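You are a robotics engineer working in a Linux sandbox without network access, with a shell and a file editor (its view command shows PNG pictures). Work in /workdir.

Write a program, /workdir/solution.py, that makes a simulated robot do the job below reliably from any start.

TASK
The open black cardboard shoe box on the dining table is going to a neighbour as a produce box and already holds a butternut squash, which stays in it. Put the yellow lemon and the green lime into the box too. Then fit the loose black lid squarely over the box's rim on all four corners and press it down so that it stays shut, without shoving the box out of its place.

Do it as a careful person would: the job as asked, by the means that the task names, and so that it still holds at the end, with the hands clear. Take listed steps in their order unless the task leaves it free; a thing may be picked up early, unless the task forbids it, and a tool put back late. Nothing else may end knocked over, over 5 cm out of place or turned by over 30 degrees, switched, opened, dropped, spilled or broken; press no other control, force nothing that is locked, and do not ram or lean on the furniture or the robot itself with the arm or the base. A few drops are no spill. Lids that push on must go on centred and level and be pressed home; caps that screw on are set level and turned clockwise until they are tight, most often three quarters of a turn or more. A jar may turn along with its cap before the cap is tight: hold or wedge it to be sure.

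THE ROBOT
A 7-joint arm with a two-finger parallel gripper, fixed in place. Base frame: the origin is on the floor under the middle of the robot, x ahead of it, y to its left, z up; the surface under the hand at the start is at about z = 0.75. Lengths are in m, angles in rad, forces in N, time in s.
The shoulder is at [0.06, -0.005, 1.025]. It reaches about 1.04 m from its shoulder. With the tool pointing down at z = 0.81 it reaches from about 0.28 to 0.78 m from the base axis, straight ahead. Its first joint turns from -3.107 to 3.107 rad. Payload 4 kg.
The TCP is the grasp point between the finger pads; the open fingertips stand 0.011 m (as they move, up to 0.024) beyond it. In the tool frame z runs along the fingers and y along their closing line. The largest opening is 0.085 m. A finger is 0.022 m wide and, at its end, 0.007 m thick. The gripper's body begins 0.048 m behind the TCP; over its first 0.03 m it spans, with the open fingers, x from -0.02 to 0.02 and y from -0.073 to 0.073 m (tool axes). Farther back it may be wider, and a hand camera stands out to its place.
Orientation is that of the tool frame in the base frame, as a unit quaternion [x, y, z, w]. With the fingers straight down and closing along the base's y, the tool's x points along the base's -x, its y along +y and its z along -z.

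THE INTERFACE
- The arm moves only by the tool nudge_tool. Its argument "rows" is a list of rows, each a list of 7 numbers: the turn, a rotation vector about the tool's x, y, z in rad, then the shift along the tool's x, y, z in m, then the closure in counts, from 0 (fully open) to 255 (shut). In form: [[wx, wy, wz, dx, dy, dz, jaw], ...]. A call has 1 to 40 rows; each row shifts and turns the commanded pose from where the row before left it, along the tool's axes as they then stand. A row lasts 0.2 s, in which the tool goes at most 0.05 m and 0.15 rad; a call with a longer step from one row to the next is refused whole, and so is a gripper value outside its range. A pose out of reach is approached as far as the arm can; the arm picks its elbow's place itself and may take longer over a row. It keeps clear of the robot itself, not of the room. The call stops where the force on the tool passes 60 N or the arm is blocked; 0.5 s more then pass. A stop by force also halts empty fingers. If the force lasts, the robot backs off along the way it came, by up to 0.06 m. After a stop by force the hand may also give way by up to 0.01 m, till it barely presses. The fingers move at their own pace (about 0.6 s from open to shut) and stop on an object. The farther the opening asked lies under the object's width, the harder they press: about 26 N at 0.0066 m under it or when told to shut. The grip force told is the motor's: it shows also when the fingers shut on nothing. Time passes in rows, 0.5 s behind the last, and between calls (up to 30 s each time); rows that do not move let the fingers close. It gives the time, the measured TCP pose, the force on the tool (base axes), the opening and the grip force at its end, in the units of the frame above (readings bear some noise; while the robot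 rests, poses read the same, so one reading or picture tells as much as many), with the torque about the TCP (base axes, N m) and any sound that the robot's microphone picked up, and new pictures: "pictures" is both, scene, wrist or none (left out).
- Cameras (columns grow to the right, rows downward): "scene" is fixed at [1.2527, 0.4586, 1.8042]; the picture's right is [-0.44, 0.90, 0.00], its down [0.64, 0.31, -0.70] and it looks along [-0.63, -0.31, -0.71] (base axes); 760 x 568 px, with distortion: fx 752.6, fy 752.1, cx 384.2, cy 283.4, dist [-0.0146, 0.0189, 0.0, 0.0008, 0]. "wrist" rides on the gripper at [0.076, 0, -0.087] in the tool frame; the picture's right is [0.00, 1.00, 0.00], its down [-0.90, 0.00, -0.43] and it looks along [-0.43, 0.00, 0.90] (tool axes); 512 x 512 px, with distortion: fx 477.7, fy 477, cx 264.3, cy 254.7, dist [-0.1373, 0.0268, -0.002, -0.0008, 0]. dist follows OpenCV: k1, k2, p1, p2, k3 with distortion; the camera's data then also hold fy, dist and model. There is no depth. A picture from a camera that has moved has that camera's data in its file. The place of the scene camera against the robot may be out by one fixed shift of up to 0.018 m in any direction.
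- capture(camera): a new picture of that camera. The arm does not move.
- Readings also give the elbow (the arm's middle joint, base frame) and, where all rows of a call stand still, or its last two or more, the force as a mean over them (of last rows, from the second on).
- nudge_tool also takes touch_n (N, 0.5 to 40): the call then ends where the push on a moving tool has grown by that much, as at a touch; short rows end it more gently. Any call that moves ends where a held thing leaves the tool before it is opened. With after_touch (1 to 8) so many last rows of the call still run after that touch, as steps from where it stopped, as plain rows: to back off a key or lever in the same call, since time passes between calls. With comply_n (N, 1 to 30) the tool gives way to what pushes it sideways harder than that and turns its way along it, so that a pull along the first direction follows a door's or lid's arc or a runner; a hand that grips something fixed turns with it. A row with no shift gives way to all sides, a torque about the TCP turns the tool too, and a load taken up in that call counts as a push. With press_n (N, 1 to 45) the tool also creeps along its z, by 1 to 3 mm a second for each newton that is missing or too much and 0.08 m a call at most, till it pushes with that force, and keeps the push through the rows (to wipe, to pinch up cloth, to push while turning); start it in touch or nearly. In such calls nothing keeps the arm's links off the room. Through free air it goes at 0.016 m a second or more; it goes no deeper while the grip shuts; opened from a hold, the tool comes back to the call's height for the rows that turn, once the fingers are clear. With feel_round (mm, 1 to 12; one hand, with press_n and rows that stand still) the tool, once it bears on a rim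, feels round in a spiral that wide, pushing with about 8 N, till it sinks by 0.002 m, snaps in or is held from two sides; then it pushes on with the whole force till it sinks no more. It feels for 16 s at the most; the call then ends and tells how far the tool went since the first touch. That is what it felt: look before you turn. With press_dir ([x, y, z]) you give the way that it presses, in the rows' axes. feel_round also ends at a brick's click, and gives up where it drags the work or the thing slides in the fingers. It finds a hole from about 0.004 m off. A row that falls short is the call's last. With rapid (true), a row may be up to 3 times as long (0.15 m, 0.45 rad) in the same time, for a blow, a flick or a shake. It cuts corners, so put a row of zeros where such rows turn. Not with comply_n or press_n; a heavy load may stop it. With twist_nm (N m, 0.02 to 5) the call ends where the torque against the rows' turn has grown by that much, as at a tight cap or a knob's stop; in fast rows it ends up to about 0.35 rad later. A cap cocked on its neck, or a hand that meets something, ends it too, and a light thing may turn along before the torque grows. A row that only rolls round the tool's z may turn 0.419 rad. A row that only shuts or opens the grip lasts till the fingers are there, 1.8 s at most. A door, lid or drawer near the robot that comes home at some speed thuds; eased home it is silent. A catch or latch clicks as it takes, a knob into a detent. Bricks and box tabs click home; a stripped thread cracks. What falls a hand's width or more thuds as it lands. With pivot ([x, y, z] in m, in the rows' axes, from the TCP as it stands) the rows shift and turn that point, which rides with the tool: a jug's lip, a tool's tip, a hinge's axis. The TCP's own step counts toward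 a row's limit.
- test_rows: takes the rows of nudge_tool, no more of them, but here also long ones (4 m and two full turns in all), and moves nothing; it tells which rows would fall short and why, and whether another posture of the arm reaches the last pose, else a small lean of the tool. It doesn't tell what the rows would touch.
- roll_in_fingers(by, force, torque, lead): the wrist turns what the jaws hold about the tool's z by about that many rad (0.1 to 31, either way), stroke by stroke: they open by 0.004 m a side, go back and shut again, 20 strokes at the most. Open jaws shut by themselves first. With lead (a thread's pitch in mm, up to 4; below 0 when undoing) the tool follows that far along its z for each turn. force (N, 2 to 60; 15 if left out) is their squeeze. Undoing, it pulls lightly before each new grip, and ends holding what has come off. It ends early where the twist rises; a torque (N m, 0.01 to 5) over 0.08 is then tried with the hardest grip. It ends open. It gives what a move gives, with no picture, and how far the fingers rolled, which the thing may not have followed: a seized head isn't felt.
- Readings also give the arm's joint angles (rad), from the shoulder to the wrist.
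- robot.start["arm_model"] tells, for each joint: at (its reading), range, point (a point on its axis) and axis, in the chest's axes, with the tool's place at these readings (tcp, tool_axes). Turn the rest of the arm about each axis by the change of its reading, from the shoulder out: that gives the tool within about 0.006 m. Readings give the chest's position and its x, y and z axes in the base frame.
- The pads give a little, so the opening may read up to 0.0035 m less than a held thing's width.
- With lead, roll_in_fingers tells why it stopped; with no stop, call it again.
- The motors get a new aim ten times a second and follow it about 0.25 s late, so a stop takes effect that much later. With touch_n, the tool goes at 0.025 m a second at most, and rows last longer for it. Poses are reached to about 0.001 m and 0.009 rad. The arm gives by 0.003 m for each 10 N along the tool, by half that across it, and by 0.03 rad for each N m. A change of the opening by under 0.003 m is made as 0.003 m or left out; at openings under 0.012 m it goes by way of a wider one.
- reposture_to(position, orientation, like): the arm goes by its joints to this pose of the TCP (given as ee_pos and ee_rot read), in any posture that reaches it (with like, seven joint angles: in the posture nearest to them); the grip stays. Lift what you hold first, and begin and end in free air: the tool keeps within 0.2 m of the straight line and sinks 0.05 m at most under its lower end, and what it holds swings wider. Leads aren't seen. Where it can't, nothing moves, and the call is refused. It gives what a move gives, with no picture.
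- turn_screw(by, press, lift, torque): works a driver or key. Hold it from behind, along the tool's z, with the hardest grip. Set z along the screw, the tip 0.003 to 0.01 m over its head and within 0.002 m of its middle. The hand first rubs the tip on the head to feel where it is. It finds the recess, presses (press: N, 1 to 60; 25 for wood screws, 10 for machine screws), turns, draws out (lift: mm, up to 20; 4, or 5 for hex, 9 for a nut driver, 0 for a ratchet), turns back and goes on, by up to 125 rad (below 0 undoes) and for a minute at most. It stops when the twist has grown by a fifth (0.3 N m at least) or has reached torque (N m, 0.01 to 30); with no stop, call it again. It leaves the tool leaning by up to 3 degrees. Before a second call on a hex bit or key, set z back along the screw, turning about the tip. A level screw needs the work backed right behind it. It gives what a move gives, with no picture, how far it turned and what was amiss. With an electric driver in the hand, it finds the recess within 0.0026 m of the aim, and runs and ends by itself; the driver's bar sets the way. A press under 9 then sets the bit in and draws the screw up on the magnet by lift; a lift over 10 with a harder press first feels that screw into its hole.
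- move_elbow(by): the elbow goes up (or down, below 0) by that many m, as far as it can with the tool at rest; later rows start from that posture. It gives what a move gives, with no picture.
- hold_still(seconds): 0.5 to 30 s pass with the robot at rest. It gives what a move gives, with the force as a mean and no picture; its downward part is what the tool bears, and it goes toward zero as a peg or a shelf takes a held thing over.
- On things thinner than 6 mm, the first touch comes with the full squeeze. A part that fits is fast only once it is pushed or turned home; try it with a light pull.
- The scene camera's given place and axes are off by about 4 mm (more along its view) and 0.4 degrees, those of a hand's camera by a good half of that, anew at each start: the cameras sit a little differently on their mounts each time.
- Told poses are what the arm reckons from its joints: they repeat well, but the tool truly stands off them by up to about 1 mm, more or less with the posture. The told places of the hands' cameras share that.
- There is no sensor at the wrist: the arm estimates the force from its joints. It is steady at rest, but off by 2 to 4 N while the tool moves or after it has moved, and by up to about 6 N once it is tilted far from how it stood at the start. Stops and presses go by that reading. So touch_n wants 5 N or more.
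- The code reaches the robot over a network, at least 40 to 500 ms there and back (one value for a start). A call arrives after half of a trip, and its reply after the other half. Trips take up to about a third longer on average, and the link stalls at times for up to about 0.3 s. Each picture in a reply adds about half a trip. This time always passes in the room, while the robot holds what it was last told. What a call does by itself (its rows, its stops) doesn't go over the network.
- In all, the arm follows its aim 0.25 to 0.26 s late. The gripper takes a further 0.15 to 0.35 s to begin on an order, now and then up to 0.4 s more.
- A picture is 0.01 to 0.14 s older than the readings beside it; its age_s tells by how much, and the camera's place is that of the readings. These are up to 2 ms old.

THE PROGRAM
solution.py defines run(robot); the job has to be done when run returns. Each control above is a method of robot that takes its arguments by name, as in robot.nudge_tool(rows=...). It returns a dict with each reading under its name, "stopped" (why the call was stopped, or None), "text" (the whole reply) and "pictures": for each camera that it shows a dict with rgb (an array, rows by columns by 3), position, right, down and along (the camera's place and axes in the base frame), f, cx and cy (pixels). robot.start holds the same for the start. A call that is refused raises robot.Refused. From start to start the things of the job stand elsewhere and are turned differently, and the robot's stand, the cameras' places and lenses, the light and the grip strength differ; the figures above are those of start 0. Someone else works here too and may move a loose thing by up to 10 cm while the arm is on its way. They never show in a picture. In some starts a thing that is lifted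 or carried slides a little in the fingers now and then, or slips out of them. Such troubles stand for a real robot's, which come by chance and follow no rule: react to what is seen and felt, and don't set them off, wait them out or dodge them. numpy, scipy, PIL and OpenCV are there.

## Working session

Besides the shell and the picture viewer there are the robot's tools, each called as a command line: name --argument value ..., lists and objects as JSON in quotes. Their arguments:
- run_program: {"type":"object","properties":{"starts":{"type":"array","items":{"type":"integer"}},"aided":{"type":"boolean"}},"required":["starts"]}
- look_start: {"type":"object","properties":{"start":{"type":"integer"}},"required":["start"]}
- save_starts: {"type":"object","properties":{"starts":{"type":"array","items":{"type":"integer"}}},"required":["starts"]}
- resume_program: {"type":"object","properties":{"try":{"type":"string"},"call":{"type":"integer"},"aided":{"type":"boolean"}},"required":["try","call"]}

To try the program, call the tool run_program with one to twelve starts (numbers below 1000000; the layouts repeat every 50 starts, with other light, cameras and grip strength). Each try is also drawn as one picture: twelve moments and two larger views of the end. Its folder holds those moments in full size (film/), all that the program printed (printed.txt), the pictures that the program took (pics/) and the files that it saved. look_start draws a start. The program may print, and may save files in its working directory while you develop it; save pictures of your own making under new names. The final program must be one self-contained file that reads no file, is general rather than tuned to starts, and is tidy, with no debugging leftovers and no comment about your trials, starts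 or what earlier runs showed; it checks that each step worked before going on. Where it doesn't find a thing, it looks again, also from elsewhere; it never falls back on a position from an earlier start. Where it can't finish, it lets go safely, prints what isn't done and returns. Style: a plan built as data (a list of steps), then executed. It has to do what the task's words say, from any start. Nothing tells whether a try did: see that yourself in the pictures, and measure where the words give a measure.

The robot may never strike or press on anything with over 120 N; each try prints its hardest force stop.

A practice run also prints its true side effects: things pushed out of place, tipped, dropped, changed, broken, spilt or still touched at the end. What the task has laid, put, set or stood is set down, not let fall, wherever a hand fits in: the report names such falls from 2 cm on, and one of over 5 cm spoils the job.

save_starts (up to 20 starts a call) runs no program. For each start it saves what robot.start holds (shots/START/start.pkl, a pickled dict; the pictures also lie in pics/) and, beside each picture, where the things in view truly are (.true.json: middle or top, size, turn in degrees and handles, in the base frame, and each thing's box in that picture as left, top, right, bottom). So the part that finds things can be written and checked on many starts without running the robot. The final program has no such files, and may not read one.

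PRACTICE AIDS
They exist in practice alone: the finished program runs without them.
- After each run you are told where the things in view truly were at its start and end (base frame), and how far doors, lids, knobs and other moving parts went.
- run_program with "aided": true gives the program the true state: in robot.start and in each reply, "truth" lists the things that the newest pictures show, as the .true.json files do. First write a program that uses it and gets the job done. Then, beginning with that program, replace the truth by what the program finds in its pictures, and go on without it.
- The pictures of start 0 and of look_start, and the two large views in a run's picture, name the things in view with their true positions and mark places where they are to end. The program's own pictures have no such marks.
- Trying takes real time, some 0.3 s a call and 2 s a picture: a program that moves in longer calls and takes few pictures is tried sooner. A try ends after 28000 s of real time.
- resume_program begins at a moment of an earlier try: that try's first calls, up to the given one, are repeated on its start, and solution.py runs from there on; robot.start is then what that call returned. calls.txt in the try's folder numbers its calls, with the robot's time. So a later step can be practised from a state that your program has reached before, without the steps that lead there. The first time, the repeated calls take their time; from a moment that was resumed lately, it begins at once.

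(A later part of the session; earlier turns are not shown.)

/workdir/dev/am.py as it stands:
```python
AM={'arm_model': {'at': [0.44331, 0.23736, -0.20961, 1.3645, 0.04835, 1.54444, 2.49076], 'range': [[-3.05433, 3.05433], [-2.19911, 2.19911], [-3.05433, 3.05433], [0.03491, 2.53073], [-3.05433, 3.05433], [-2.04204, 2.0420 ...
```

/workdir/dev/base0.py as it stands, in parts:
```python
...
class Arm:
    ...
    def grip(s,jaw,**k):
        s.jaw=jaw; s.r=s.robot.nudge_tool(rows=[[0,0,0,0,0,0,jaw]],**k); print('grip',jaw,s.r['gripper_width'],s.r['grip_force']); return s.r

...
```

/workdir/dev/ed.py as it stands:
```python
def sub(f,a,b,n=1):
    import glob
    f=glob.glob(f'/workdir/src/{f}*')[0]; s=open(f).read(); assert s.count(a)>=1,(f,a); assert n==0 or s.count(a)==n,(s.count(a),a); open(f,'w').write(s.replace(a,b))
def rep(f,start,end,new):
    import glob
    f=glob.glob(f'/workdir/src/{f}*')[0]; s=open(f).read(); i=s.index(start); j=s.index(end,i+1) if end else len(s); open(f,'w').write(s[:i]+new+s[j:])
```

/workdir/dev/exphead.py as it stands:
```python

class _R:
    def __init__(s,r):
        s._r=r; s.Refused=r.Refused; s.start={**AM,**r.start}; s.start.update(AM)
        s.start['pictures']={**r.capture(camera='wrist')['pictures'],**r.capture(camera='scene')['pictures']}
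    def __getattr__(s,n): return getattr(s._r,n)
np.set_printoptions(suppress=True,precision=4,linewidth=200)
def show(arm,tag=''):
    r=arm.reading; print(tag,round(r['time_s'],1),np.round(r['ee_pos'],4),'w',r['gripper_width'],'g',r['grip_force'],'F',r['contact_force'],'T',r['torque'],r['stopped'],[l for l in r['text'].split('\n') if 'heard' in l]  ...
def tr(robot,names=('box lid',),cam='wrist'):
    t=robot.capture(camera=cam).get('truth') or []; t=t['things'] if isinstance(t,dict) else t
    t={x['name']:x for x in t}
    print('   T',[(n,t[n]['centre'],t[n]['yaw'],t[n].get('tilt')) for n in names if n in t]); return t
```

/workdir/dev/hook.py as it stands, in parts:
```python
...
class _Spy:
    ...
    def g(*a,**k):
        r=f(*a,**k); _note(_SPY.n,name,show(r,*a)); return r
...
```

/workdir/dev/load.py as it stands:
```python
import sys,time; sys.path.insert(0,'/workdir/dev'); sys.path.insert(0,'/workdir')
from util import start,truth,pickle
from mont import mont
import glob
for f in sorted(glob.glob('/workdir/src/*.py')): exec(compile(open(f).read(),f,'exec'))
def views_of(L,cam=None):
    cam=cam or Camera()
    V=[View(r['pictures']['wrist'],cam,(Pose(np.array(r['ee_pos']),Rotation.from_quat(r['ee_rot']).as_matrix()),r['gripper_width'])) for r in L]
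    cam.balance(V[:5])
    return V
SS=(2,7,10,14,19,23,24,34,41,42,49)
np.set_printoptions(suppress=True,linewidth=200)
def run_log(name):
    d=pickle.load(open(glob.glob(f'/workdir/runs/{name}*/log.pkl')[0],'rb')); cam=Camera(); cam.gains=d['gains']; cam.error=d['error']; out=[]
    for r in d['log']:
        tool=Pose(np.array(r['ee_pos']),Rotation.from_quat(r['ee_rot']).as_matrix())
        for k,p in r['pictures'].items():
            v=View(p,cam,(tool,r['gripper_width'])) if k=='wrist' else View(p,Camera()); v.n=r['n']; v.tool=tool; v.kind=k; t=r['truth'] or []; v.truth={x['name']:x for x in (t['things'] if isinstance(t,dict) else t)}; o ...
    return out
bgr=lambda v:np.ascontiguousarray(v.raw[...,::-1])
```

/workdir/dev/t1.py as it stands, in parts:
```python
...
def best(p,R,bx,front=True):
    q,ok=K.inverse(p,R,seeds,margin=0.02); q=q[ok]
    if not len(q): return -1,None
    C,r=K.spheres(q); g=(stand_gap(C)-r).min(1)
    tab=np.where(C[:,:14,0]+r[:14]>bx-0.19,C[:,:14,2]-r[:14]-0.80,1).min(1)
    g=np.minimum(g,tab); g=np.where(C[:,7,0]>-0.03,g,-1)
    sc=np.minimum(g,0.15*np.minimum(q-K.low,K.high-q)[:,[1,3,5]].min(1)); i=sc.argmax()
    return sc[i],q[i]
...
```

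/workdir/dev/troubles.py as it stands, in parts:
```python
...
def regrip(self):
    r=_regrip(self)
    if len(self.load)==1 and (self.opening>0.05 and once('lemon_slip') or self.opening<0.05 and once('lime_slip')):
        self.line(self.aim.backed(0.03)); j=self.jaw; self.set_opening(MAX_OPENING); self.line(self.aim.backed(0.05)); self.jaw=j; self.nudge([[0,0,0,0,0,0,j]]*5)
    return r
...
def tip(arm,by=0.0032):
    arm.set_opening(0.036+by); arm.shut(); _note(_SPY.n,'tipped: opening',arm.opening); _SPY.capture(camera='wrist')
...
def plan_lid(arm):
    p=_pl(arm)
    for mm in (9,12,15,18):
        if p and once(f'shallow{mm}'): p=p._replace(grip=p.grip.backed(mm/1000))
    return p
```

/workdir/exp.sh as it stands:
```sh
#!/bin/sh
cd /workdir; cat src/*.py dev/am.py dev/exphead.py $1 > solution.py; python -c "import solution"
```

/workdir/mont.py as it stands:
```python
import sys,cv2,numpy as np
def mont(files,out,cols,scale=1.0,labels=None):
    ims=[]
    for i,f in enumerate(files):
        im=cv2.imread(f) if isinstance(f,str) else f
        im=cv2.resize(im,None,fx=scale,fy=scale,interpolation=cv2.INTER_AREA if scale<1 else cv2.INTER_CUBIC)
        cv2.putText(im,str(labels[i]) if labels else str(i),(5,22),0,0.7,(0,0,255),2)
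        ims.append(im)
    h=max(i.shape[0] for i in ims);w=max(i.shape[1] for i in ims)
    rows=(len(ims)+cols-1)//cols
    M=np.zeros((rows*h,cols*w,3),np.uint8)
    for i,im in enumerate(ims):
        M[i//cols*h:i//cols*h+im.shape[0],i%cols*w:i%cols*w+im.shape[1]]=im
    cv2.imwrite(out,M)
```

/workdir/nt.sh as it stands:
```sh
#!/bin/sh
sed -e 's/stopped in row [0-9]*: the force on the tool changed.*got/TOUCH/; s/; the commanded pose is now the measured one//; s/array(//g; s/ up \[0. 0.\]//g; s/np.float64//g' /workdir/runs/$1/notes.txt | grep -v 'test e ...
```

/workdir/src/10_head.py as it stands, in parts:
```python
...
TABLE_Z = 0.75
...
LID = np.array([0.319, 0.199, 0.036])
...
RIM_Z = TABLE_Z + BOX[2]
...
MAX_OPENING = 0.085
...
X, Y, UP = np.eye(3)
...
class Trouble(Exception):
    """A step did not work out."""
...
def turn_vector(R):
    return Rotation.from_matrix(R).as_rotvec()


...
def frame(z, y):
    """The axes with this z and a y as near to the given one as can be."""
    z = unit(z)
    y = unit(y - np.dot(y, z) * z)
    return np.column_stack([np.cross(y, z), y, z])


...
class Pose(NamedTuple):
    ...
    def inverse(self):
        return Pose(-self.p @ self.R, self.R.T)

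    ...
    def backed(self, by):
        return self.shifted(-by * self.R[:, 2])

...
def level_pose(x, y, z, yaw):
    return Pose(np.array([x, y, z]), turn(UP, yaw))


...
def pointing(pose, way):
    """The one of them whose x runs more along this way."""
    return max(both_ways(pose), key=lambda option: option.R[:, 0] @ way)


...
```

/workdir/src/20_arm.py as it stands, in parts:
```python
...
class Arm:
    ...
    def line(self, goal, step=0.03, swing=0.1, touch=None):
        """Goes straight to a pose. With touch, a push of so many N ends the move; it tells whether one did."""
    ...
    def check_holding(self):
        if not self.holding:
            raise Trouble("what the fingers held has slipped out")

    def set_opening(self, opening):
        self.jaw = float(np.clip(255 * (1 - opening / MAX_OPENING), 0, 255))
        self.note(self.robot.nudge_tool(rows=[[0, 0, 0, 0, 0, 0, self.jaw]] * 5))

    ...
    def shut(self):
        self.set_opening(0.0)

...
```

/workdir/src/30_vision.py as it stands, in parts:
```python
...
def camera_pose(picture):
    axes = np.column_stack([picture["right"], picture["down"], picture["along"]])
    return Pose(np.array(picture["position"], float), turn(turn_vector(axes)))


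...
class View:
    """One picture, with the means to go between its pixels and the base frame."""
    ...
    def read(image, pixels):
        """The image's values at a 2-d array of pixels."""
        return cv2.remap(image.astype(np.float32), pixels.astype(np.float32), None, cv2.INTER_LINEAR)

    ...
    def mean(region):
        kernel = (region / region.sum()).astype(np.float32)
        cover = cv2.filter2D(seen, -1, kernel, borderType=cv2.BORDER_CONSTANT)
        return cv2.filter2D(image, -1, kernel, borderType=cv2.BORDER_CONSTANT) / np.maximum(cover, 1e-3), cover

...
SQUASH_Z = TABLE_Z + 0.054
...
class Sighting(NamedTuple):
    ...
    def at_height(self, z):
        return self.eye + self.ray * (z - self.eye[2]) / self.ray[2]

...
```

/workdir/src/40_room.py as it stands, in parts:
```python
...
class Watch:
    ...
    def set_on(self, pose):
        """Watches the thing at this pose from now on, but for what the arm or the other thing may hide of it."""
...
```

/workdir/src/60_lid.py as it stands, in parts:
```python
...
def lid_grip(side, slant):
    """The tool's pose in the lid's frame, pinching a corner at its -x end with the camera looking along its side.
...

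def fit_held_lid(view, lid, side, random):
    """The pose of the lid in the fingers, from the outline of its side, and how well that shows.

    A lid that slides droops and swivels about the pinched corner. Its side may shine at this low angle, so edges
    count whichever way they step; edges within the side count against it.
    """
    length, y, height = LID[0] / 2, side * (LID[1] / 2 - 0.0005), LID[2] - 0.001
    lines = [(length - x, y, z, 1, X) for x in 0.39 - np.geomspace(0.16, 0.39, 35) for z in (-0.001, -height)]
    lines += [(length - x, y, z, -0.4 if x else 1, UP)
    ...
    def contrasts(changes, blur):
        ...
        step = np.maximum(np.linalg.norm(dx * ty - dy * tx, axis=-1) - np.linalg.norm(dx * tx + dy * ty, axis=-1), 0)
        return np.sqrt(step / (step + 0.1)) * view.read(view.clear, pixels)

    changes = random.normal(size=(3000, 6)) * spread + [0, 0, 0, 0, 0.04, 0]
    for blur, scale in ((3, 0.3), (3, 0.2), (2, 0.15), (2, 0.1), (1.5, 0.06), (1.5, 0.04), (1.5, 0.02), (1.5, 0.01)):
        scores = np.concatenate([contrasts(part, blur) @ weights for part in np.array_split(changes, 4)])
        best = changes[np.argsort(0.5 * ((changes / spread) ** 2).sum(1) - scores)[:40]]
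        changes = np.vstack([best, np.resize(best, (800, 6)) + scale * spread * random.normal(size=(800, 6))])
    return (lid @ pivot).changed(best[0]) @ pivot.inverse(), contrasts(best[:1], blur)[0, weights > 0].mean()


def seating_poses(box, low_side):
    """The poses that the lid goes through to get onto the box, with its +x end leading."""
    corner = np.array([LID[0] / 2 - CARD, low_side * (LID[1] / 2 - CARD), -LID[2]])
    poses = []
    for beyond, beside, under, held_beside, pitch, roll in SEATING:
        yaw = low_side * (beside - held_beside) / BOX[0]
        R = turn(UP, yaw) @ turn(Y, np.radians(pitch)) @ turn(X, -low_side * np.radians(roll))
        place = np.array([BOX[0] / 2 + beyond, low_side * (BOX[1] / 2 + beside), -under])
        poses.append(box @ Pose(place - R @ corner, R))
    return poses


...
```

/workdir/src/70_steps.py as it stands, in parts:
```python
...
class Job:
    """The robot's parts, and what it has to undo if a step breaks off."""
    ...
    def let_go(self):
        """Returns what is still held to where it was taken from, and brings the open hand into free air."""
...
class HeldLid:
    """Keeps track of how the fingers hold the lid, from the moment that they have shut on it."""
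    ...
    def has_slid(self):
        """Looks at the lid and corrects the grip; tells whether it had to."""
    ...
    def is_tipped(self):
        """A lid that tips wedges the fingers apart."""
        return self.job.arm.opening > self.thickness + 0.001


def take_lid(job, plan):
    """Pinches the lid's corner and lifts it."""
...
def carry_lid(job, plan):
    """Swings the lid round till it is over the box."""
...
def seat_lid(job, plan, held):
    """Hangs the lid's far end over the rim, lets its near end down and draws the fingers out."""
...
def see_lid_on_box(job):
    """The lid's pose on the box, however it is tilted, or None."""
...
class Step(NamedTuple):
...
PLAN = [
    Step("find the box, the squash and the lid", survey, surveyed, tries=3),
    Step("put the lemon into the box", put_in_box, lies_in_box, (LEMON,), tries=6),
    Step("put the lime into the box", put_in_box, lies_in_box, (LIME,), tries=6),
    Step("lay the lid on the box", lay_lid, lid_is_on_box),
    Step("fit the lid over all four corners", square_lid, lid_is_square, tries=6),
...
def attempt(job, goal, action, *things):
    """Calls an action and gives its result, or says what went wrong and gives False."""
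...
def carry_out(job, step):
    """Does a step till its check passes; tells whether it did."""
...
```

```bash
cd /workdir; for s in 3 38 7 12 19 44; do echo == $s; ./nt.sh 052_start$s 150 | sed -n '/put the lime into/,$p' | grep -v 'fit_blocks' | sed '/== fit the lid/q' | grep -E 'T box|T shoe|held|see_lid|!!' | head -50; done
```

```text
== 3
120 !!!! trouble shallow15
130 fit_held_lid (0.65, [-0.9,  2. ]))
134 fit_held_lid (0.62, [-3. ,  3.8]))
139    T box lid [0.45, 0.439, 1.083] 180.0 0
139 fit_held_lid (0.58, [-3. ,  3.8]))
149    T box lid [0.553, 0.109, 1.08] -91.0 1
149 fit_held_lid (0.76, [-7.5, -3.6]))
153    T box lid [0.536, 0.129, 0.955] -90.0 12
153 fit_held_lid (0.74, [-7.5, -3.2]))
156    T box lid [0.528, 0.134, 0.91] -87.0 12
156 fit_held_lid (0.7, [ 7.9, -3. ]))
159    T box lid [0.535, 0.129, 0.912] -90.0 12
159 fit_held_lid (0.68, [ 7.9, -2.9]))
180    T box lid [0.536, 0.121, 0.882] -88.0 12
183 see_lid_on_box ('[0.5314 0.1242 0.8988] yaw 91.9 up [-10.3   6.5]', [66., 31., 27., -8.]))
200    T shoe box [0.55, 0.105, 0.808] -90.0 0
200    T box lid [0.535, 0.109, 0.878] -88.0 12
203 see_lid_on_box ('[0.535  0.1087 0.9039] yaw 90.5 up [-7.5 -0.2]', [46., 20., 47., 21.]))
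221    T box lid [0.537, 0.109, 0.878] -88.0 11
223 see_lid_on_box ('[0.5364 0.1082 0.9015] yaw 90.5 up [-7.4  0.1]', [45., 19., 44., 18.]))
242    T shoe box [0.553, 0.105, 0.808] -89.0 0
242    T box lid [0.541, 0.108, 0.877] -88.0 11
244 see_lid_on_box ('[0.5399 0.1086 0.8982] yaw 90.9 up [-5.8  0.8]', [41., 21., 36., 16.]))
261    T shoe box [0.557, 0.105, 0.808] -89.0 0
261    T box lid [0.549, 0.105, 0.867] -88.0 10
263 see_lid_on_box ('[0.5456 0.1059 0.885 ] yaw 91.4 up [-8.4 -0.5]', [29., -0., 30.,  1.]))
280    T box lid [0.558, 0.105, 0.853] -89.0 0
282 see_lid_on_box ('[0.5561 0.1063 0.8722] yaw 90.9 up [-1.1  0. ]', [4., 0., 4., 0.]))
== 38
123 !!!! trouble shallow9
131 fit_held_lid (0.65, [-2.1, -2.2]))
135 fit_held_lid (0.62, [-0.3, -1.2]))
140    T box lid [0.45, 0.488, 1.08] 180.0 1
140 fit_held_lid (0.57, [ 0.1, -3.1]))
150    T box lid [0.551, 0.161, 1.079] -91.0 1
150 fit_held_lid (0.8, [-2. , -3.4]))
154    T box lid [0.529, 0.184, 0.949] -87.0 12
154 fit_held_lid (0.74, [11.8, -5.5]))
157    T box lid [0.535, 0.181, 0.953] -90.0 13
157 fit_held_lid (0.72, [10.8, -4.6]))
160    T box lid [0.535, 0.181, 0.91] -90.0 13
160 fit_held_lid (0.64, [10.8, -4.5]))
181    T box lid [0.55, 0.166, 0.867] -90.0 6
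184 see_lid_on_box ('[0.5478 0.1667 0.8859] yaw 90.3 up [-0.1  6.4]', [34., 34., -2., -2.]))
201    T box lid [0.55, 0.159, 0.853] -90.0 0
203 see_lid_on_box ('[0.5481 0.1581 0.8718] yaw 89.9 up [-0.2  0.3]', [3., 2., 1., 1.]))
== 7
129 !!!! trouble shallow9
137 fit_held_lid (0.65, [-0.8,  0.5]))
141 fit_held_lid (0.67, [-2.5, -1.8]))
146    T box lid [0.401, 0.489, 1.081] 180.0 0
146 fit_held_lid (0.62, [-0.5,  0.3]))
156    T box lid [0.499, 0.162, 1.08] -90.0 1
156 fit_held_lid (0.73, [-1.4, -2.3]))
160    T box lid [0.484, 0.178, 0.951] -90.0 12
160 fit_held_lid (0.68, [-0.8, -2.4]))
163    T box lid [0.484, 0.179, 0.908] -90.0 12
163 fit_held_lid (0.64, [-1.1, -2.6]))
184    T box lid [0.5, 0.164, 0.867] -90.0 6
191 see_lid_on_box ('[0.4988 0.1668 0.8862] yaw 90.4 up [0.  6.4]', [34., 34., -2., -2.]))
208    T shoe box [0.5, 0.157, 0.808] -90.0 0
208    T box lid [0.5, 0.157, 0.853] -90.0 0
210 see_lid_on_box ('[0.4981 0.1579 0.871 ] yaw 90.3 up [-0.   0.2]', [2., 2., 0., 0.]))
== 12
121 !!!! trouble shallow12
130 fit_held_lid (0.66, [-2.6, -3.7]))
134 fit_held_lid (0.66, [-1.5, -3.1]))
139    T box lid [0.45, 0.389, 1.083] 180.0 0
139 fit_held_lid (0.56, [ 1.7, -1.5]))
149    T box lid [0.55, 0.06, 1.081] -90.0 0
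149 fit_held_lid (0.76, [-1. , -0.5]))
153    T box lid [0.535, 0.077, 0.948] -90.0 12
153 fit_held_lid (0.7, [-1., -1.]))
156    T box lid [0.535, 0.077, 0.905] -90.0 12
156 fit_held_lid (0.64, [-1.2, -0.8]))
176    T box lid [0.55, 0.065, 0.867] -90.0 6
179 see_lid_on_box ('[0.5503 0.0679 0.8868] yaw 90.4 up [-0.1  6.4]', [35., 34., -1., -1.]))
197    T box lid [0.55, 0.059, 0.853] -90.0 0
199 see_lid_on_box ('[0.5504 0.0605 0.8728] yaw 90.2 up [0.3 0.3]', [3., 4., 1., 2.]))
== 19
126 !!!! trouble shallow18
136 fit_held_lid (0.63, [-2.6, -0.7]))
140 fit_held_lid (0.66, [-2.9, -0.2]))
145    T box lid [0.5, 0.489, 1.082] 180.0 0
145 fit_held_lid (0.58, [-1.5,  2.3]))
155    T box lid [0.603, 0.16, 1.082] -90.0 0
155 fit_held_lid (0.73, [-4.1,  1.1]))
159    T box lid [0.587, 0.177, 0.952] -90.0 12
159 fit_held_lid (0.7, [-3.7,  0.6]))
162    T box lid [0.587, 0.177, 0.909] -90.0 12
162 fit_held_lid (0.63, [-3.5,  1.1]))
183    T box lid [0.6, 0.165, 0.867] -90.0 6
186 see_lid_on_box ('[0.6007 0.1684 0.8865] yaw 90.5 up [0.  6.5]', [34., 35., -2., -1.]))
203    T shoe box [0.6, 0.158, 0.808] -90.0 0
203    T box lid [0.6, 0.157, 0.853] -90.0 0
205 see_lid_on_box ('[0.6003 0.1594 0.8711] yaw 90.3 up [0.1 0.1]', [1., 1., 1., 1.]))
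== 44
123 !!!! trouble shallow15
131 fit_held_lid (0.66, [-1.6, -2. ]))
135 fit_held_lid (0.62, [-1.9, -1.8]))
140    T box lid [0.45, 0.439, 1.082] 180.0 0
140 fit_held_lid (0.5, [-1.1, -2.3]))
150    T box lid [0.548, 0.108, 1.081] -90.0 0
150 fit_held_lid (0.76, [ 0. , -0.5]))
154    T box lid [0.533, 0.126, 0.952] -90.0 12
154 fit_held_lid (0.68, [ 0.2, -1.4]))
157    T box lid [0.533, 0.126, 0.909] -90.0 12
157 fit_held_lid (0.61, [ 0.5, -1.3]))
178    T box lid [0.55, 0.114, 0.867] -90.0 6
181 see_lid_on_box ('[0.5497 0.1147 0.8859] yaw 90.0 up [-0.4  6.4]', [34., 33., -1., -2.]))
198    T box lid [0.55, 0.109, 0.853] -90.0 0
201 see_lid_on_box ('[0.5497 0.1079 0.872 ] yaw 89.9 up [-0.2  0.2]', [3., 2., 2., 1.]))
```

```bash
cd /workdir && grep -n "survey\|== find" runs/043_start38/notes.txt | cut -c1-400; cat > /tmp/e1.py <<'E'
import pickle
def run(robot):
    global plan_lid
    robot=_R(robot); job=Job(robot); arm=job.arm; room=job.room
    d=pickle.load(open('/workdir/runs/043_start38/log.pkl','rb')); job.eyes.camera.gains=d['gains']; job.eyes.camera.error=d['error']
    room.edge=level_pose(0.36,0,TABLE_Z,0); room.box=level_pose(0.5481,0.1579,RIM_Z,np.pi/2); room.lid=job.lid_home=level_pose(0.4549,0.4897,0.786,np.radians(-0.2))
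    room.squash=level_pose(0.585,0.158,SQUASH_Z,np.pi/2)
    job.lid_watch.set_on(room.lid); job.box_watch.set_on(room.box)
    plan=plan_lid(arm); plan=plan._replace(grip=plan.grip.backed(0.005))
    _s=HeldLid.see
    def see(self):
        r=_s(self); print('see',r is not None and np.round(np.degrees(turn_vector(r.R@self.plan.grip.R)),1),arm.opening,end=''); tr(robot,('box lid',),'scene'); return r
    HeldLid.see=see
    def first(job):
        held=take_lid(job,plan); carry_lid(job,plan); seat_lid(job,plan,held)
    if attempt(job,'first',first) is False:
        attempt(job,'let go',Job.let_go); tr(robot,('box lid','shoe box'),'scene')
    for step in PLAN[3:]: print(step.goal,carry_out(job,step))
E
./exp.sh /tmp/e1.py
```

```text
7:20 == find the box, the squash and the lid True 39
```

resume_program --try "043_start38" --call 171 --aided true

```text
start 38: the program crashed; ended at 619 s after 154 calls; force stops 0; side effects: none; picture: runs/053_start38/film.png
truly, at the start (base frame, m): lemon middle [0.841, -0.104, 0.778], turned 14.0 degrees; shoe box middle [0.55, 0.16, 0.808], turned -90.0 degrees; lime middle [0.729, 0.171, 0.773], turned -125.0 degrees; box lid middle [0.45, 0.49, 0.768], turned 180.0 degrees; butternut squash middle [0.585, 0.158, 0.804], turned -90.0 degrees
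truly, at the end (base frame, m): lemon middle [0.515, 0.09, 0.782], turned 170.0 degrees; shoe box middle [0.55, 0.16, 0.808], turned -90.0 degrees; lime middle [0.492, 0.185, 0.777], turned 6.0 degrees
truly, parts that move: dial turns from 0 (shut) to 355 (open) degrees: 0 at the start, 0 to 0 on the way, 0 at the end
see [-0.1 -0.1 -0.5] 0.0356   T [('box lid', [0.457, 0.491, 0.768], 180.0, 0)]
see [1.2 0.1 2.1] 0.0381   T [('box lid', [0.448, 0.496, 1.006], -178.0, 27)]
see False 0.0381   T [('box lid', [0.543, 0.152, 1.006], -88.0, 27)]
first: the lid has tipped in the fingers
let go: the arm was stopped (the held thing left the tool; the commanded pose is now the measured one)
   T [('box lid', [0.745, 0.439, 0.847], -129.0, 63), ('shoe box', [0.55, 0.16, 0.808], -90.0, 0)]
lay the lid on the box: the lid is not to be seen on the table
lay the lid on the box: the lid is not to be seen on the table
lay the lid on the box: the lid is not to be seen on the table
lay the lid on the box: the lid is not to be seen on the table
lay the lid on the box False
Traceback (most recent call last):
  File "solution.py", line 1877, in run
    for step in PLAN[3:]: print(step.goal,carry_out(job,step))
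                                          ~~~~~~~~~^^^^^^^^^^
  File "solution.py", line 1831, in carry_out
    if attempt(job, step.goal, step.action, *step.things) is not False:
       ~~~~~~~^^^^^^^^^^^^^^^^^^^^^^^^^^^^^^^^^^^^^^^^^^^
  File "solution.py", line 1822, in attempt
    return action(job, *things)
  File "solution.py", line 1750, in square_lid
    if sits_square(lid):
       ~~~~~~~~~~~^^^^^
  File "solution.py", line 1742, in sits_square
    heights = corners(lid)[:, 2] - SHUT_Z
              ~~~~~~~^^^^^
  File "solution.py", line 133, in corners
    return pose.place(lattice([-0.5, 0.5], [-0.5, 0.5], [0.0]).reshape(-1, 3) * LID)
           ^^^^^^^^^^
AttributeError: 'NoneType' object has no attribute 'place'
```

```bash
cd /workdir && ls runs/053_start38/pics | head -30 | tr '\n' ' '; sed -n '172,215p' runs/053_start38/calls.txt | tr '\n' ';'; python - <<'E'
import cv2,glob,numpy as np
fs=sorted(glob.glob('/workdir/runs/053_start38/pics/*wrist.png'))
print(fs[:8])
cv2.imwrite('/workdir/v/tip.png',np.hstack([cv2.imread(f) for f in fs[2:5]]))
E
```

```text
208_wrist.json 208_wrist.png 209_wrist.json 209_wrist.png 210_scene.json 210_scene.png 211_scene.json 211_scene.png 212_scene.json 212_scene.png 217_scene.json 217_scene.png 220_wrist.json 220_wrist.png 224_wrist.json 224_wrist.png 225_scene.json 225_scene.png 230_wrist.json 230_wrist.png 231_scene.json 231_scene.png 242_wrist.json 242_wrist.png 243_scene.json 243_scene.png 252_scene.json 252_scene.png 256_wrist.json 256_wrist.png 172 324.3 s capture;173 324.7 s capture;174 325.2 s capture;175 325.7 s capture;176 332.6 s reposture_to;177 335.4 s reposture_to;178 337.5 s reposture_to;179 339.7 s reposture_to;180 340.0 s capture;181 340.5 s test_rows;182 342.9 s nudge_tool;183 343.3 s capture;184 344.1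 s test_rows;185 346.0 s nudge_tool;186 348.6 s nudge_tool;187 348.9 s capture;188 350.0 s capture;189 350.4 s test_rows;190 352.2 s nudge_tool;191 352.5 s test_rows;192 356.3 s nudge_tool;193 356.7 s capture;194 357.6 s capture;195 360.0 s reposture_to;196 361.9 s reposture_to;197 364.2 s reposture_to;198 366.6 s reposture_to;199 369.1 s reposture_to;200 371.5 s reposture_to;201 373.9 s reposture_to;202 376.0 s reposture_to;203 378.0 s reposture_to;204 378.3 s capture;205 379.2 s capture;206 381.2 s nudge_tool;207 382.4 s reposture_to;208 384.4 s reposture_to;209 386.6 s reposture_to;210 389.0 s reposture_to;211 391.4 s reposture_to;212 393.5 s reposture_to;213 395.3 s nudge_tool;214 395.6 s capture;215 399.6 s reposture_to;['/workdir/runs/053_start38/pics/208_wrist.png', '/workdir/runs/053_start38/pics/209_wrist.png', '/workdir/runs/053_start38/pics/220_wrist.png', '/workdir/runs/053_start38/pics/224_wrist.png', '/workdir/runs/053_start38/pics/230_wrist.png', '/workdir/runs/053_start38/pics/242_wrist.png', '/workdir/runs/053_start38/pics/256_wrist.png', '/workdir/runs/053_start38/pics/259_wrist.png']
```

View /workdir/v/tip.png

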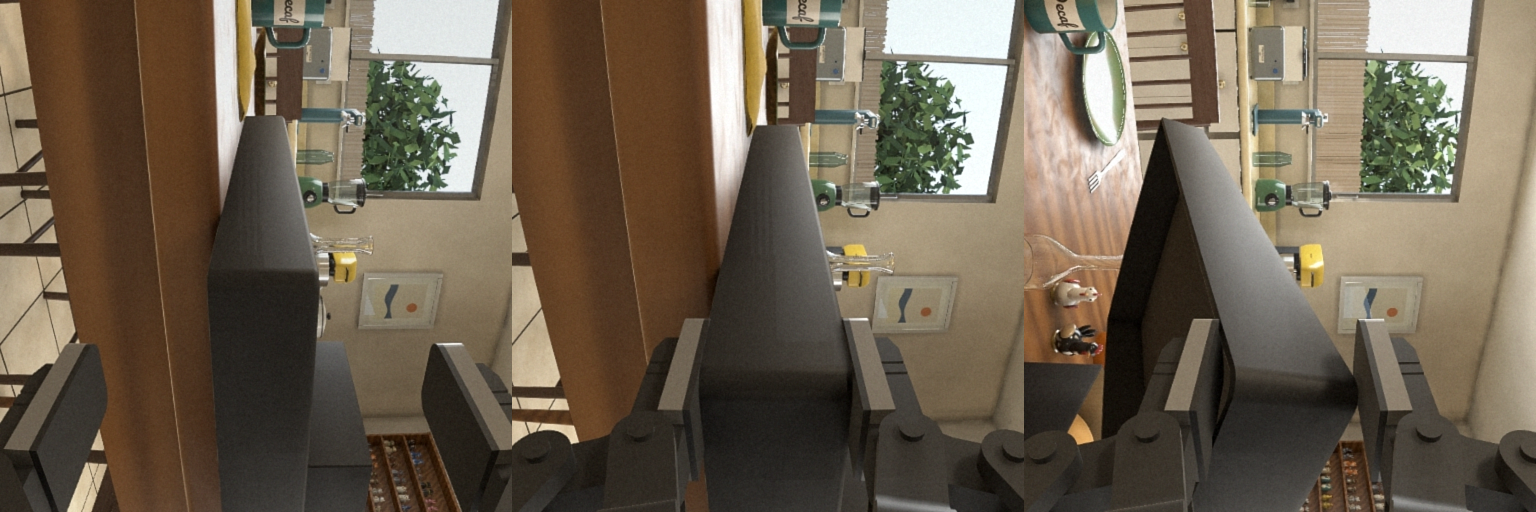

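```bash
cd /workdir && cat > /tmp/e1.py <<'E'
def run(robot):
    robot=_R(robot); job=Job(robot); arm=job.arm
    def lid():
        t=robot.capture(camera='scene')['truth']; t=t['things'] if isinstance(t,dict) else t
        return [x for x in t if x['name']=='box lid'][0]
    for x,z in eval(open('/tmp/par.txt').read()):
        t=lid(); L=pointing(level_pose(*t['centre'][:2],0.786,np.radians(t['yaw'])),X)
        axes=frame(X,UP); g=L@Pose(np.array([-1,1,-1])*LID/2-axes@[x/1000,0,z/1000],axes)
        arm.line(g.backed(0.05)); arm.line(g,step=0.01); arm.shut(); w=[arm.opening]
        arm.line(g.at_height(g.p[2]+0.02),step=0.005)
        for h in (0.85,0.93):
            arm.line(g.at_height(h),step=0.02); w.append(arm.opening)
        u=lid(); print(x,z,t['centre'],t['yaw'],w,u['centre'],u['yaw'],u['tilt'],np.round(arm.posture,2))
        arm.line(g,step=0.01); arm.set_opening(MAX_OPENING); arm.line(g.backed(0.05),step=0.01)
E
echo "[(9.3,-4),(9.3,-4),(9.3,-4),(8.5,-11),(8.5,-9),(8.5,-13),(8.5,-6),(8.5,-2),(8.5,1),(8.5,-18),(8.5,-15),(6,-11),(10.5,-11),(9.3,-4)]" > /tmp/par.txt; ./exp.sh /tmp/e1.py
```

```text
(no output)
```

resume_program --try "043_start38" --call 178 --aided true

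```text
start 38: the program ran to its end; ended at 662 s after 256 calls; force stops 0; side effects: none; picture: runs/054_start38/film.png
truly, at the start (base frame, m): lemon middle [0.841, -0.104, 0.778], turned 14.0 degrees; shoe box middle [0.55, 0.16, 0.808], turned -90.0 degrees; lime middle [0.729, 0.171, 0.773], turned -125.0 degrees; box lid middle [0.45, 0.49, 0.768], turned 180.0 degrees; butternut squash middle [0.585, 0.158, 0.804], turned -90.0 degrees
truly, at the end (base frame, m): lemon middle [0.515, 0.09, 0.782], turned 170.0 degrees; shoe box middle [0.55, 0.16, 0.808], turned -90.0 degrees; lime middle [0.492, 0.185, 0.777], turned 6.0 degrees; box lid middle [0.459, 0.48, 0.768], turned 178.0 degrees; napkin middle [0.57, 0.719, 0.752], its own corners [[0.657, 0.833, 0.751], [0.65, 0.833, 0.752], [0.653, 0.826, 0.753], [0.656, 0.823, 0.754]], 26% lying open
9.3 -4 [0.457, 0.491, 0.768] 180.0 [0.0356, 0.0367, 0.0359] [0.457, 0.489, 0.921] 180.0 3 [ 1.62  1.2  -0.12  1.28 -1.58 -1.71  2.22]
9.3 -4 [0.457, 0.49, 0.768] 180.0 [0.0356, 0.0356, 0.0356] [0.457, 0.489, 0.93] 180.0 0 [ 1.63  1.2  -0.11  1.29 -1.59 -1.71  2.22]
9.3 -4 [0.457, 0.49, 0.768] 180.0 [0.0356, 0.0356, 0.0356] [0.458, 0.489, 0.93] 180.0 0 [ 1.62  1.2  -0.12  1.29 -1.58 -1.71  2.22]
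8.5 -11 [0.457, 0.489, 0.768] 180.0 [0.0356, 0.0356, 0.0356] [0.459, 0.489, 0.93] 180.0 1 [ 1.62  1.19 -0.1   1.3  -1.59 -1.69  2.22]
8.5 -9 [0.458, 0.489, 0.768] 180.0 [0.0356, 0.0356, 0.0356] [0.46, 0.488, 0.93] 180.0 1 [ 1.62  1.19 -0.11  1.3  -1.58 -1.7   2.22]
8.5 -13 [0.459, 0.488, 0.768] 180.0 [0.0356, 0.0356, 0.0356] [0.46, 0.488, 0.93] 180.0 1 [ 1.62  1.19 -0.1   1.3  -1.59 -1.68  2.22]
8.5 -6 [0.459, 0.488, 0.768] 180.0 [0.0356, 0.0356, 0.0356] [0.46, 0.487, 0.931] 180.0 1 [ 1.62  1.19 -0.11  1.3  -1.58 -1.7   2.22]
8.5 -2 [0.459, 0.487, 0.768] 180.0 [0.0356, 0.0356, 0.0356] [0.46, 0.487, 0.931] 180.0 1 [ 1.62  1.19 -0.12  1.3  -1.58 -1.72  2.21]
8.5 1 [0.46, 0.487, 0.768] 180.0 [0.0356, 0.0356, 0.0356] [0.461, 0.486, 0.932] 180.0 1 [ 1.63  1.19 -0.11  1.3  -1.59 -1.71  2.22]
8.5 -18 [0.46, 0.486, 0.768] 180.0 [0.0356, 0.0359, 0.0359] [0.458, 0.482, 0.921] 179.0 5 [ 1.6   1.2  -0.11  1.3  -1.57 -1.7   2.21]
8.5 -15 [0.46, 0.483, 0.768] 179.0 [0.0356, 0.0356, 0.0356] [0.46, 0.483, 0.93] 179.0 0 [ 1.61  1.2  -0.1   1.28 -1.59 -1.7   2.22]
6 -11 [0.46, 0.483, 0.768] 179.0 [0.0356, 0.0359, 0.0359] [0.459, 0.482, 0.922] 179.0 4 [ 1.61  1.21 -0.11  1.27 -1.58 -1.71  2.23]
10.5 -11 [0.46, 0.482, 0.768] 179.0 [0.0356, 0.0356, 0.0356] [0.46, 0.482, 0.931] 179.0 0 [ 1.61  1.2  -0.1   1.3  -1.59 -1.71  2.22]
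9.3 -4 [0.46, 0.482, 0.768] 179.0 [0.0356, 0.0356, 0.0356] [0.459, 0.48, 0.93] 178.0 1 [ 1.62  1.2  -0.12  1.28 -1.59 -1.72  2.22]
```

```bash
cd /workdir && cat > /tmp/a.py <<'E'
exec(open('/workdir/dev/load.py').read())
import json,inspect
src=open('/workdir/src/60_lid.py').read()
src=src[src.index('def fit_held_lid'):src.index('def seating_poses')].replace("contrasts(best[:1], blur)[0, weights > 0].mean()","(lambda c:np.round([c[weights>0].mean(),c[0:70:2].mean(),c[1:70:2].mean(),c[70:86].mean(),c[86:].mean()],2))(contrasts(best[:1], blur)[0])")
exec(src)
V=run_log('043_start38'); v=[v for v in V if v.n==182][0]; mount=v.tool.inverse()@v.told; cam=v.camera
def load(f):
    j=json.load(open(f[:-4]+'.json')); j['rgb']=cv2.imread(f)[...,::-1]; tool=camera_pose(j)@mount.inverse(); w=View(j,cam,(tool,0.038)); w.tool=tool; return w
rng=np.random.default_rng(0)
def go(tag,w,z):
    axes=frame(X,UP); grip=Pose(np.array([-1,1,-1])*LID/2-axes@[0.0085,0,z],axes)
    for k in range(2):
        lid,c=fit_held_lid(w,w.tool@grip.inverse(),1,rng); d=(w.tool@grip.inverse()).inverse()@lid
        print(tag,np.round(np.degrees(turn_vector(d.R)),1),c,end='   ')
    print()
for f in ('053_start38/pics/224','053_start38/pics/230','053_start38/pics/242'): go(f,load(f'/workdir/runs/{f}_wrist.png'),-0.006)
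for r,z in (('044',-0.006),('045',-0.006),('046',-0.006),('050',-0.02)):
    fs=sorted(glob.glob(f'/workdir/runs/{r}_start38/pics/*wrist.png'))
    for f in (fs[-1],fs[len(fs)*2//3-1]): go(r,load(f),z)
for name,z in (('033_start123433',-0.006),('051_start12',-0.011),('051_start7',-0.011),('052_start3',0.004),('051_start19',-0.011),('051_start27',-0.011),('051_start33',-0.011)):
    for w in [w for w in run_log(name) if w.kind=='wrist' and abs(w.tool.R[2,2])<0.4 and w.tool.p[2]>0.85][:6]: go(f'{name} {w.n}',w,z)
E
python /tmp/a.py
```

```text
053_start38/pics/224 [-0.7  0.  -0. ] [0.61 0.55 0.74 0.46 0.  ]   053_start38/pics/224 [-0.7 -0.  -0.1] [0.61 0.55 0.74 0.46 0.  ]   
053_start38/pics/230 [1.5 1.1 0.2] [0.44 0.38 0.37 0.7  0.05]   053_start38/pics/230 [1.8 1.2 0.2] [0.44 0.38 0.37 0.7  0.05]   
053_start38/pics/242 [-4.2 -2.7  3.6] [0.34 0.41 0.42 0.05 0.03]   053_start38/pics/242 [-4.3 -2.7  3.6] [0.34 0.41 0.42 0.04 0.03]   
044 [-1.5 -1.3  0.4] [0.42 0.28 0.44 0.68 0.06]   044 [-1.7 -1.3  0.5] [0.42 0.28 0.44 0.67 0.06]   
044 [-2.1 -1.4  0.4] [0.43 0.3  0.45 0.69 0.06]   044 [-1.9 -1.4  0.4] [0.43 0.3  0.45 0.69 0.06]   
045 [-0.3 -0.5  0.4] [0.4  0.21 0.46 0.7  0.03]   045 [-0.8 -0.6  0.4] [0.4  0.21 0.46 0.7  0.04]   
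045 [ 7.4  5.7 -2.3] [0.38 0.35 0.28 0.66 0.03]   045 [ 7.3  5.7 -2.3] [0.38 0.35 0.28 0.67 0.03]   
046 [ 0.1 -0.1  0.3] [0.42 0.26 0.46 0.71 0.05]   046 [ 0.7 -0.1  0.3] [0.42 0.26 0.47 0.7  0.05]   
046 [-3.2 -2.   0.3] [0.39 0.26 0.38 0.68 0.05]   046 [-3.2 -2.   0.2] [0.39 0.26 0.38 0.68 0.05]   
050 [ 7.4  5.  -2.7] [0.56 0.56 0.76 0.1  0.  ]   050 [ 7.3  5.  -2.7] [0.56 0.56 0.77 0.09 0.  ]   
050 [ 8.7  5.8 -1.8] [0.56 0.45 0.67 0.59 0.05]   050 [ 8.6  5.8 -1.8] [0.56 0.44 0.67 0.59 0.05]   
033_start123433 139 [10.7  7.7 -1.7] [0.52 0.69 0.32 0.58 0.08]   033_start123433 139 [10.4  7.7 -1.7] [0.52 0.69 0.32 0.59 0.08]   
033_start123433 142 [10.   7.7 -1.9] [0.59 0.79 0.3  0.78 0.1 ]   033_start123433 142 [10.2  7.7 -1.9] [0.59 0.78 0.31 0.79 0.1 ]   
033_start123433 145 [ 9.7  7.6 -1.7] [0.66 0.8  0.44 0.81 0.1 ]   033_start123433 145 [ 9.6  7.6 -1.6] [0.66 0.8  0.44 0.81 0.1 ]   
051_start12 148 [-0.  0.  0.] [0.59 0.61 0.55 0.62 0.  ]   051_start12 148 [0.3 0.  0. ] [0.59 0.63 0.55 0.62 0.  ]   
051_start12 158 [ 0.3 -0.  -1.4] [0.78 0.73 0.8  0.83 0.12]   051_start12 158 [-0.1 -0.  -1.5] [0.78 0.74 0.79 0.83 0.11]   
051_start12 164 [ 6.4  4.5 -0.4] [0.77 0.74 0.8  0.76 0.09]   051_start12 164 [ 6.3  4.4 -0.4] [0.77 0.74 0.81 0.76 0.1 ]   
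051_start12 165 [ 6.3  4.6 -0.3] [0.77 0.72 0.82 0.78 0.11]   051_start12 165 [ 6.1  4.4 -0.4] [0.78 0.74 0.82 0.77 0.11]   
051_start12 168 [ 5.9  4.3 -0.3] [0.8  0.81 0.79 0.8  0.11]   051_start12 168 [ 6.   4.3 -0.3] [0.8  0.81 0.78 0.8  0.11]   
051_start12 171 [ 6.1  4.3 -0.2] [0.7  0.72 0.62 0.81 0.1 ]   051_start12 171 [ 5.7  4.2 -0.3] [0.7  0.74 0.61 0.79 0.09]   
051_start7 145 [ 2.4  1.8 -1.2] [0.64 0.75 0.48 0.72 0.  ]   051_start7 145 [ 2.6  1.9 -1.2] [0.63 0.75 0.48 0.72 0.  ]   
051_start7 157 [-7.8 -5.5 -0.4] [0.35 0.61 0.23 0.06 0.02]   051_start7 157 [-8.7 -5.6 -0.3] [0.36 0.62 0.23 0.07 0.03]   
052_start3 140 [ 0.4  0.5 -0.2] [0.56 0.42 0.65 0.65 0.07]   052_start3 140 [ 0.9  0.8 -0.8] [0.51 0.3  0.69 0.57 0.  ]   
052_start3 150 [ 1.   0.5 -0.6] [0.79 0.75 0.8  0.82 0.08]   052_start3 150 [ 0.9  0.6 -0.6] [0.79 0.75 0.81 0.83 0.08]   
052_start3 154 [1.2 1.  2. ] [0.72 0.68 0.71 0.83 0.07]   052_start3 154 [1. 1. 2.] [0.72 0.67 0.72 0.84 0.07]   
052_start3 157 [1.2 0.8 1.8] [0.71 0.66 0.74 0.74 0.07]   052_start3 157 [1.2 0.8 1.8] [0.71 0.66 0.74 0.74 0.07]   
052_start3 160 [0.8 0.8 1.7] [0.62 0.65 0.55 0.71 0.08]   052_start3 160 [0.5 0.8 1.8] [0.62 0.65 0.55 0.72 0.08]   
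051_start19 164 [-0.1 -0.1 -0.1] [0.57 0.63 0.43 0.73 0.01]   051_start19 164 [-0.4 -0.2 -0.1] [0.57 0.63 0.43 0.73 0.01]   
051_start19 174 [ 0.1  0.  -0.5] [0.76 0.71 0.79 0.8  0.11]   051_start19 174 [-0.1  0.  -0.5] [0.76 0.71 0.79 0.81 0.11]   
051_start19 187 [ 0.6  0.  -0.1] [0.58 0.66 0.44 0.71 0.01]   051_start19 187 [ 0.1 -0.  -0.2] [0.58 0.65 0.44 0.72 0.01]   
051_start19 226 [ 0.1 -0.3  0.1] [0.59 0.64 0.49 0.71 0.02]   051_start19 226 [-0.1 -0.2  0.1] [0.59 0.64 0.49 0.71 0.02]   
051_start19 236 [-0.2 -0.1 -0.3] [0.75 0.73 0.76 0.8  0.1 ]   051_start19 236 [ 0.  -0.1 -0.3] [0.75 0.72 0.77 0.8  0.1 ]   
051_start19 240 [-0.   0.  -0.3] [0.73 0.71 0.69 0.82 0.07]   051_start19 240 [ 0.2 -0.  -0.3] [0.73 0.71 0.7  0.83 0.07]   
051_start27 162 [ 0.7  0.5 -0.1] [0.47 0.49 0.52 0.32 0.  ]   051_start27 162 [ 0.8  0.5 -0.1] [0.47 0.49 0.51 0.33 0.  ]   
051_start27 172 [ 0.2 -0.1 -0.4] [0.76 0.74 0.76 0.81 0.08]   051_start27 172 [-0.3 -0.1 -0.4] [0.76 0.73 0.76 0.81 0.08]   
051_start27 176 [ 0.3  0.2 -0.4] [0.72 0.67 0.73 0.78 0.08]   051_start27 176 [ 0.2  0.2 -0.4] [0.72 0.67 0.73 0.78 0.08]   
051_start27 179 [ 0.5  0.1 -0.3] [0.67 0.71 0.59 0.78 0.07]   051_start27 179 [-0.1  0.1 -0.3] [0.68 0.71 0.6  0.78 0.07]   
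051_start33 159 [-0.9 -0.6 -5.1] [0.53 0.41 0.68 0.46 0.01]   051_start33 159 [-1.  -0.7 -5.2] [0.53 0.41 0.68 0.45 0.01]   
051_start33 169 [-0.6 -0.1 -6. ] [0.77 0.73 0.82 0.76 0.09]   051_start33 169 [-0.3 -0.1 -6. ] [0.77 0.74 0.82 0.76 0.09]   
051_start33 173 [ 0.2  0.  -6. ] [0.73 0.68 0.77 0.75 0.08]   051_start33 173 [-0.4  0.  -5.9] [0.74 0.68 0.77 0.79 0.1 ]   
051_start33 176 [ 0.5 -0.2 -5.8] [0.65 0.66 0.57 0.79 0.1 ]   051_start33 176 [-0.1 -0.1 -5.8] [0.64 0.66 0.57 0.79 0.1 ]   
```

```bash
cd /workdir && cat > /tmp/ed4.py <<'E'
import sys; sys.path.insert(0,'/workdir/dev')
from ed import sub
sub('70','if contrast > 0.42 else None','if contrast > 0.48 else None')
sub('60','MOST_TILT = np.radians(11)','MOST_TILT = np.radians(14)')
sub('70','''    held.has_slid()
    job.trail.append((arm.posture, arm.aim))
''','''    arm.check_holding()
    if held.is_tipped():
        raise Trouble("the lid has tipped in the fingers")
    job.trail.append((arm.posture, arm.aim))
''')
sub('70','def carry_lid(job, plan):','def carry_lid(job, plan, held):')
sub('70','            carry_lid(job, plan)\n','            carry_lid(job, plan, held)\n')
sub('70','''        job.trail.append((posture, pose))
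''','''        job.trail.append((posture, pose))
        if held.is_tipped():
            held.has_slid()
''')
sub('70','Step("lay the lid on the box", lay_lid, lid_is_on_box),','Step("lay the lid on the box", lay_lid, lid_is_on_box, tries=6),')
sub('70','    tries: int = 4\n','    tries: int = 6\n')
sub('70',', tries=6)',')',4)
E
python /tmp/ed4.py; sed -i 's/carry_lid(job,plan);/carry_lid(job,plan,held);/' /dev/null
cat > /tmp/e1.py <<'E'
import pickle
def run(robot):
    global plan_lid
    robot=_R(robot); job=Job(robot); arm=job.arm; room=job.room
    d=pickle.load(open('/workdir/runs/043_start38/log.pkl','rb')); job.eyes.camera.gains=d['gains']; job.eyes.camera.error=d['error']
    room.edge=level_pose(0.36,0,TABLE_Z,0); room.box=level_pose(0.5481,0.1579,RIM_Z,np.pi/2); room.lid=job.lid_home=level_pose(0.4549,0.4897,0.786,np.radians(-0.2))
    room.squash=level_pose(0.585,0.158,SQUASH_Z,np.pi/2)
    job.lid_watch.set_on(room.lid); job.box_watch.set_on(room.box)
    plan=plan_lid(arm); plan=plan._replace(grip=plan.grip.backed(0.005))
    _s=HeldLid.see
    def see(self):
        r=_s(self); print('see',r is not None and np.round(np.degrees(turn_vector(r.R@self.plan.grip.R)),1),arm.opening,end=''); tr(robot,('box lid',),'scene'); return r
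    HeldLid.see=see
    def first(job):
        held=take_lid(job,plan); carry_lid(job,plan,held); seat_lid(job,plan,held)
    if attempt(job,'first',first) is False:
        tr(robot,('box lid','shoe box'),'scene'); attempt(job,'let go',Job.let_go); tr(robot,('box lid','shoe box'),'scene')
    print(all(carry_out(job,step) for step in PLAN[3:]))
E
./exp.sh /tmp/e1.py; tail -45 src/70_steps.py
```

```text
class Step(NamedTuple):
    goal: str
    action: Callable
    check: Callable
    things: tuple = ()
    tries: int = 6


PLAN = [
    Step("find the box, the squash and the lid", survey, surveyed, tries=3),
    Step("put the lemon into the box", put_in_box, lies_in_box, (LEMON,)),
    Step("put the lime into the box", put_in_box, lies_in_box, (LIME,)),
    Step("lay the lid on the box", lay_lid, lid_is_on_box),
    Step("fit the lid over all four corners", square_lid, lid_is_square),
    Step("press the lid shut", press_lid, lid_is_shut, tries=3),
]


def attempt(job, goal, action, *things):
    """Calls an action and gives its result, or says what went wrong and gives False."""
    try:
        return action(job, *things)
    except (Trouble, job.arm.robot.Refused) as trouble:
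        print(f"{goal}: {trouble}")
        return False


def carry_out(job, step):
    """Does a step till its check passes; tells whether it did."""
    for _ in range(step.tries):
        if attempt(job, step.goal, step.action, *step.things) is not False:
            if attempt(job, step.goal, step.check, *step.things):
                return True
        elif all(attempt(job, "let go", Job.let_go) is False for _ in range(3)):
            break
    return False


def run(robot):
    job = Job(robot)
    for i, step in enumerate(PLAN):
        if not carry_out(job, step):
            print("Not done:", "; ".join(left.goal for left in PLAN[i:]))
            return
    print("The lemon and the lime are in the box, and its lid is shut.")sed: couldn't edit /dev/null: not a regular file
```

resume_program --try "043_start38" --call 171 --aided true

```text
start 38: the program ran to its end; ended at 744 s after 227 calls; force stops 0; side effects: none; picture: runs/055_start38/film.png
truly, at the start (base frame, m): lemon middle [0.841, -0.104, 0.778], turned 14.0 degrees; shoe box middle [0.55, 0.16, 0.808], turned -90.0 degrees; lime middle [0.729, 0.171, 0.773], turned -125.0 degrees; box lid middle [0.45, 0.49, 0.768], turned 180.0 degrees; butternut squash middle [0.585, 0.158, 0.804], turned -90.0 degrees
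truly, at the end (base frame, m): shoe box middle [0.55, 0.16, 0.808], turned -90.0 degrees; box lid middle [0.55, 0.166, 0.867], turned -90.0 degrees; hen shaker middle [0.75, 0.27, 0.784], turned -80.0 degrees; napkin middle [0.57, -0.121, 0.752], its own corners [[0.68, -0.029, 0.751], [0.673, -0.028, 0.752], [0.675, -0.036, 0.753], [0.677, -0.039, 0.754]], 26% lying open; bud vase middle [0.7, 0.42, 0.825], turned 180.0 degrees; hen shaker middle [0.78, 0.33, 0.784], turned -120.0 degrees
truly, parts that move: dial turns from 0 (shut) to 355 (open) degrees: 0 at the start, 0 to 0 on the way, 0 at the end
see [ 0.2 -0.4  0.1] 0.0356   T [('box lid', [0.457, 0.491, 0.768], 180.0, 0)]
see [ 0.4 -4.   0.3] 0.0356   T [('box lid', [0.559, 0.154, 1.08], -94.0, 1)]
see [ 0.6 -3.7  0.7] 0.0356   T [('box lid', [0.533, 0.178, 0.95], -90.0, 12)]
see [ 0.5 -3.7  0.3] 0.0356   T [('box lid', [0.534, 0.178, 0.908], -89.0, 12)]
lay the lid on the box: the lid is not to be seen on the table
lay the lid on the box: the lid is not to be seen on the table
lay the lid on the box: the lid is not to be seen on the table
lay the lid on the box: the lid is not to be seen on the table
lay the lid on the box: the lid is not to be seen on the table
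lay the lid on the box: the lid is not to be seen on the table
False
```

```bash
cd /workdir && cat > /tmp/ed5.py <<'E'
import sys; sys.path.insert(0,'/workdir/dev')
from ed import sub
sub('70','''    if job.room.lid is None and see_lid_on_box(job):
''','''    on_table = job.room.lid is not None and job.room.lid.p[2] < RIM_Z
    if not on_table and see_lid_on_box(job):
''')
E
python /tmp/ed5.py
cat > /tmp/e1.py <<'E'
import pickle
def run(robot):
    robot=_R(robot); job=Job(robot); arm=job.arm; room=job.room; arm.jaw=255.
    d=pickle.load(open('/workdir/runs/043_start38/log.pkl','rb')); job.eyes.camera.gains=d['gains']; job.eyes.camera.error=d['error']
    room.edge=level_pose(0.36,0,TABLE_Z,0); room.box=level_pose(0.5481,0.1579,RIM_Z,np.pi/2); job.lid_home=level_pose(0.4549,0.4897,0.786,np.radians(-0.2))
    room.squash=level_pose(0.585,0.158,SQUASH_Z,np.pi/2)
    N=('box lid','shoe box'); tr(robot,N,'scene')
    arm.regrip(); arm.line(job.lid_home@lid_grip(1,0).backed(0.005),step=0.01); show(arm); tr(robot,N,'scene')
    arm.set_opening(MAX_OPENING); job.way_out=[arm.aim.backed(0.05)]; job.let_go(); tr(robot,N,'scene')
    print(all(carry_out(job,step) for step in PLAN[3:]))
E
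./exp.sh /tmp/e1.py
```

```text
(no output)
```

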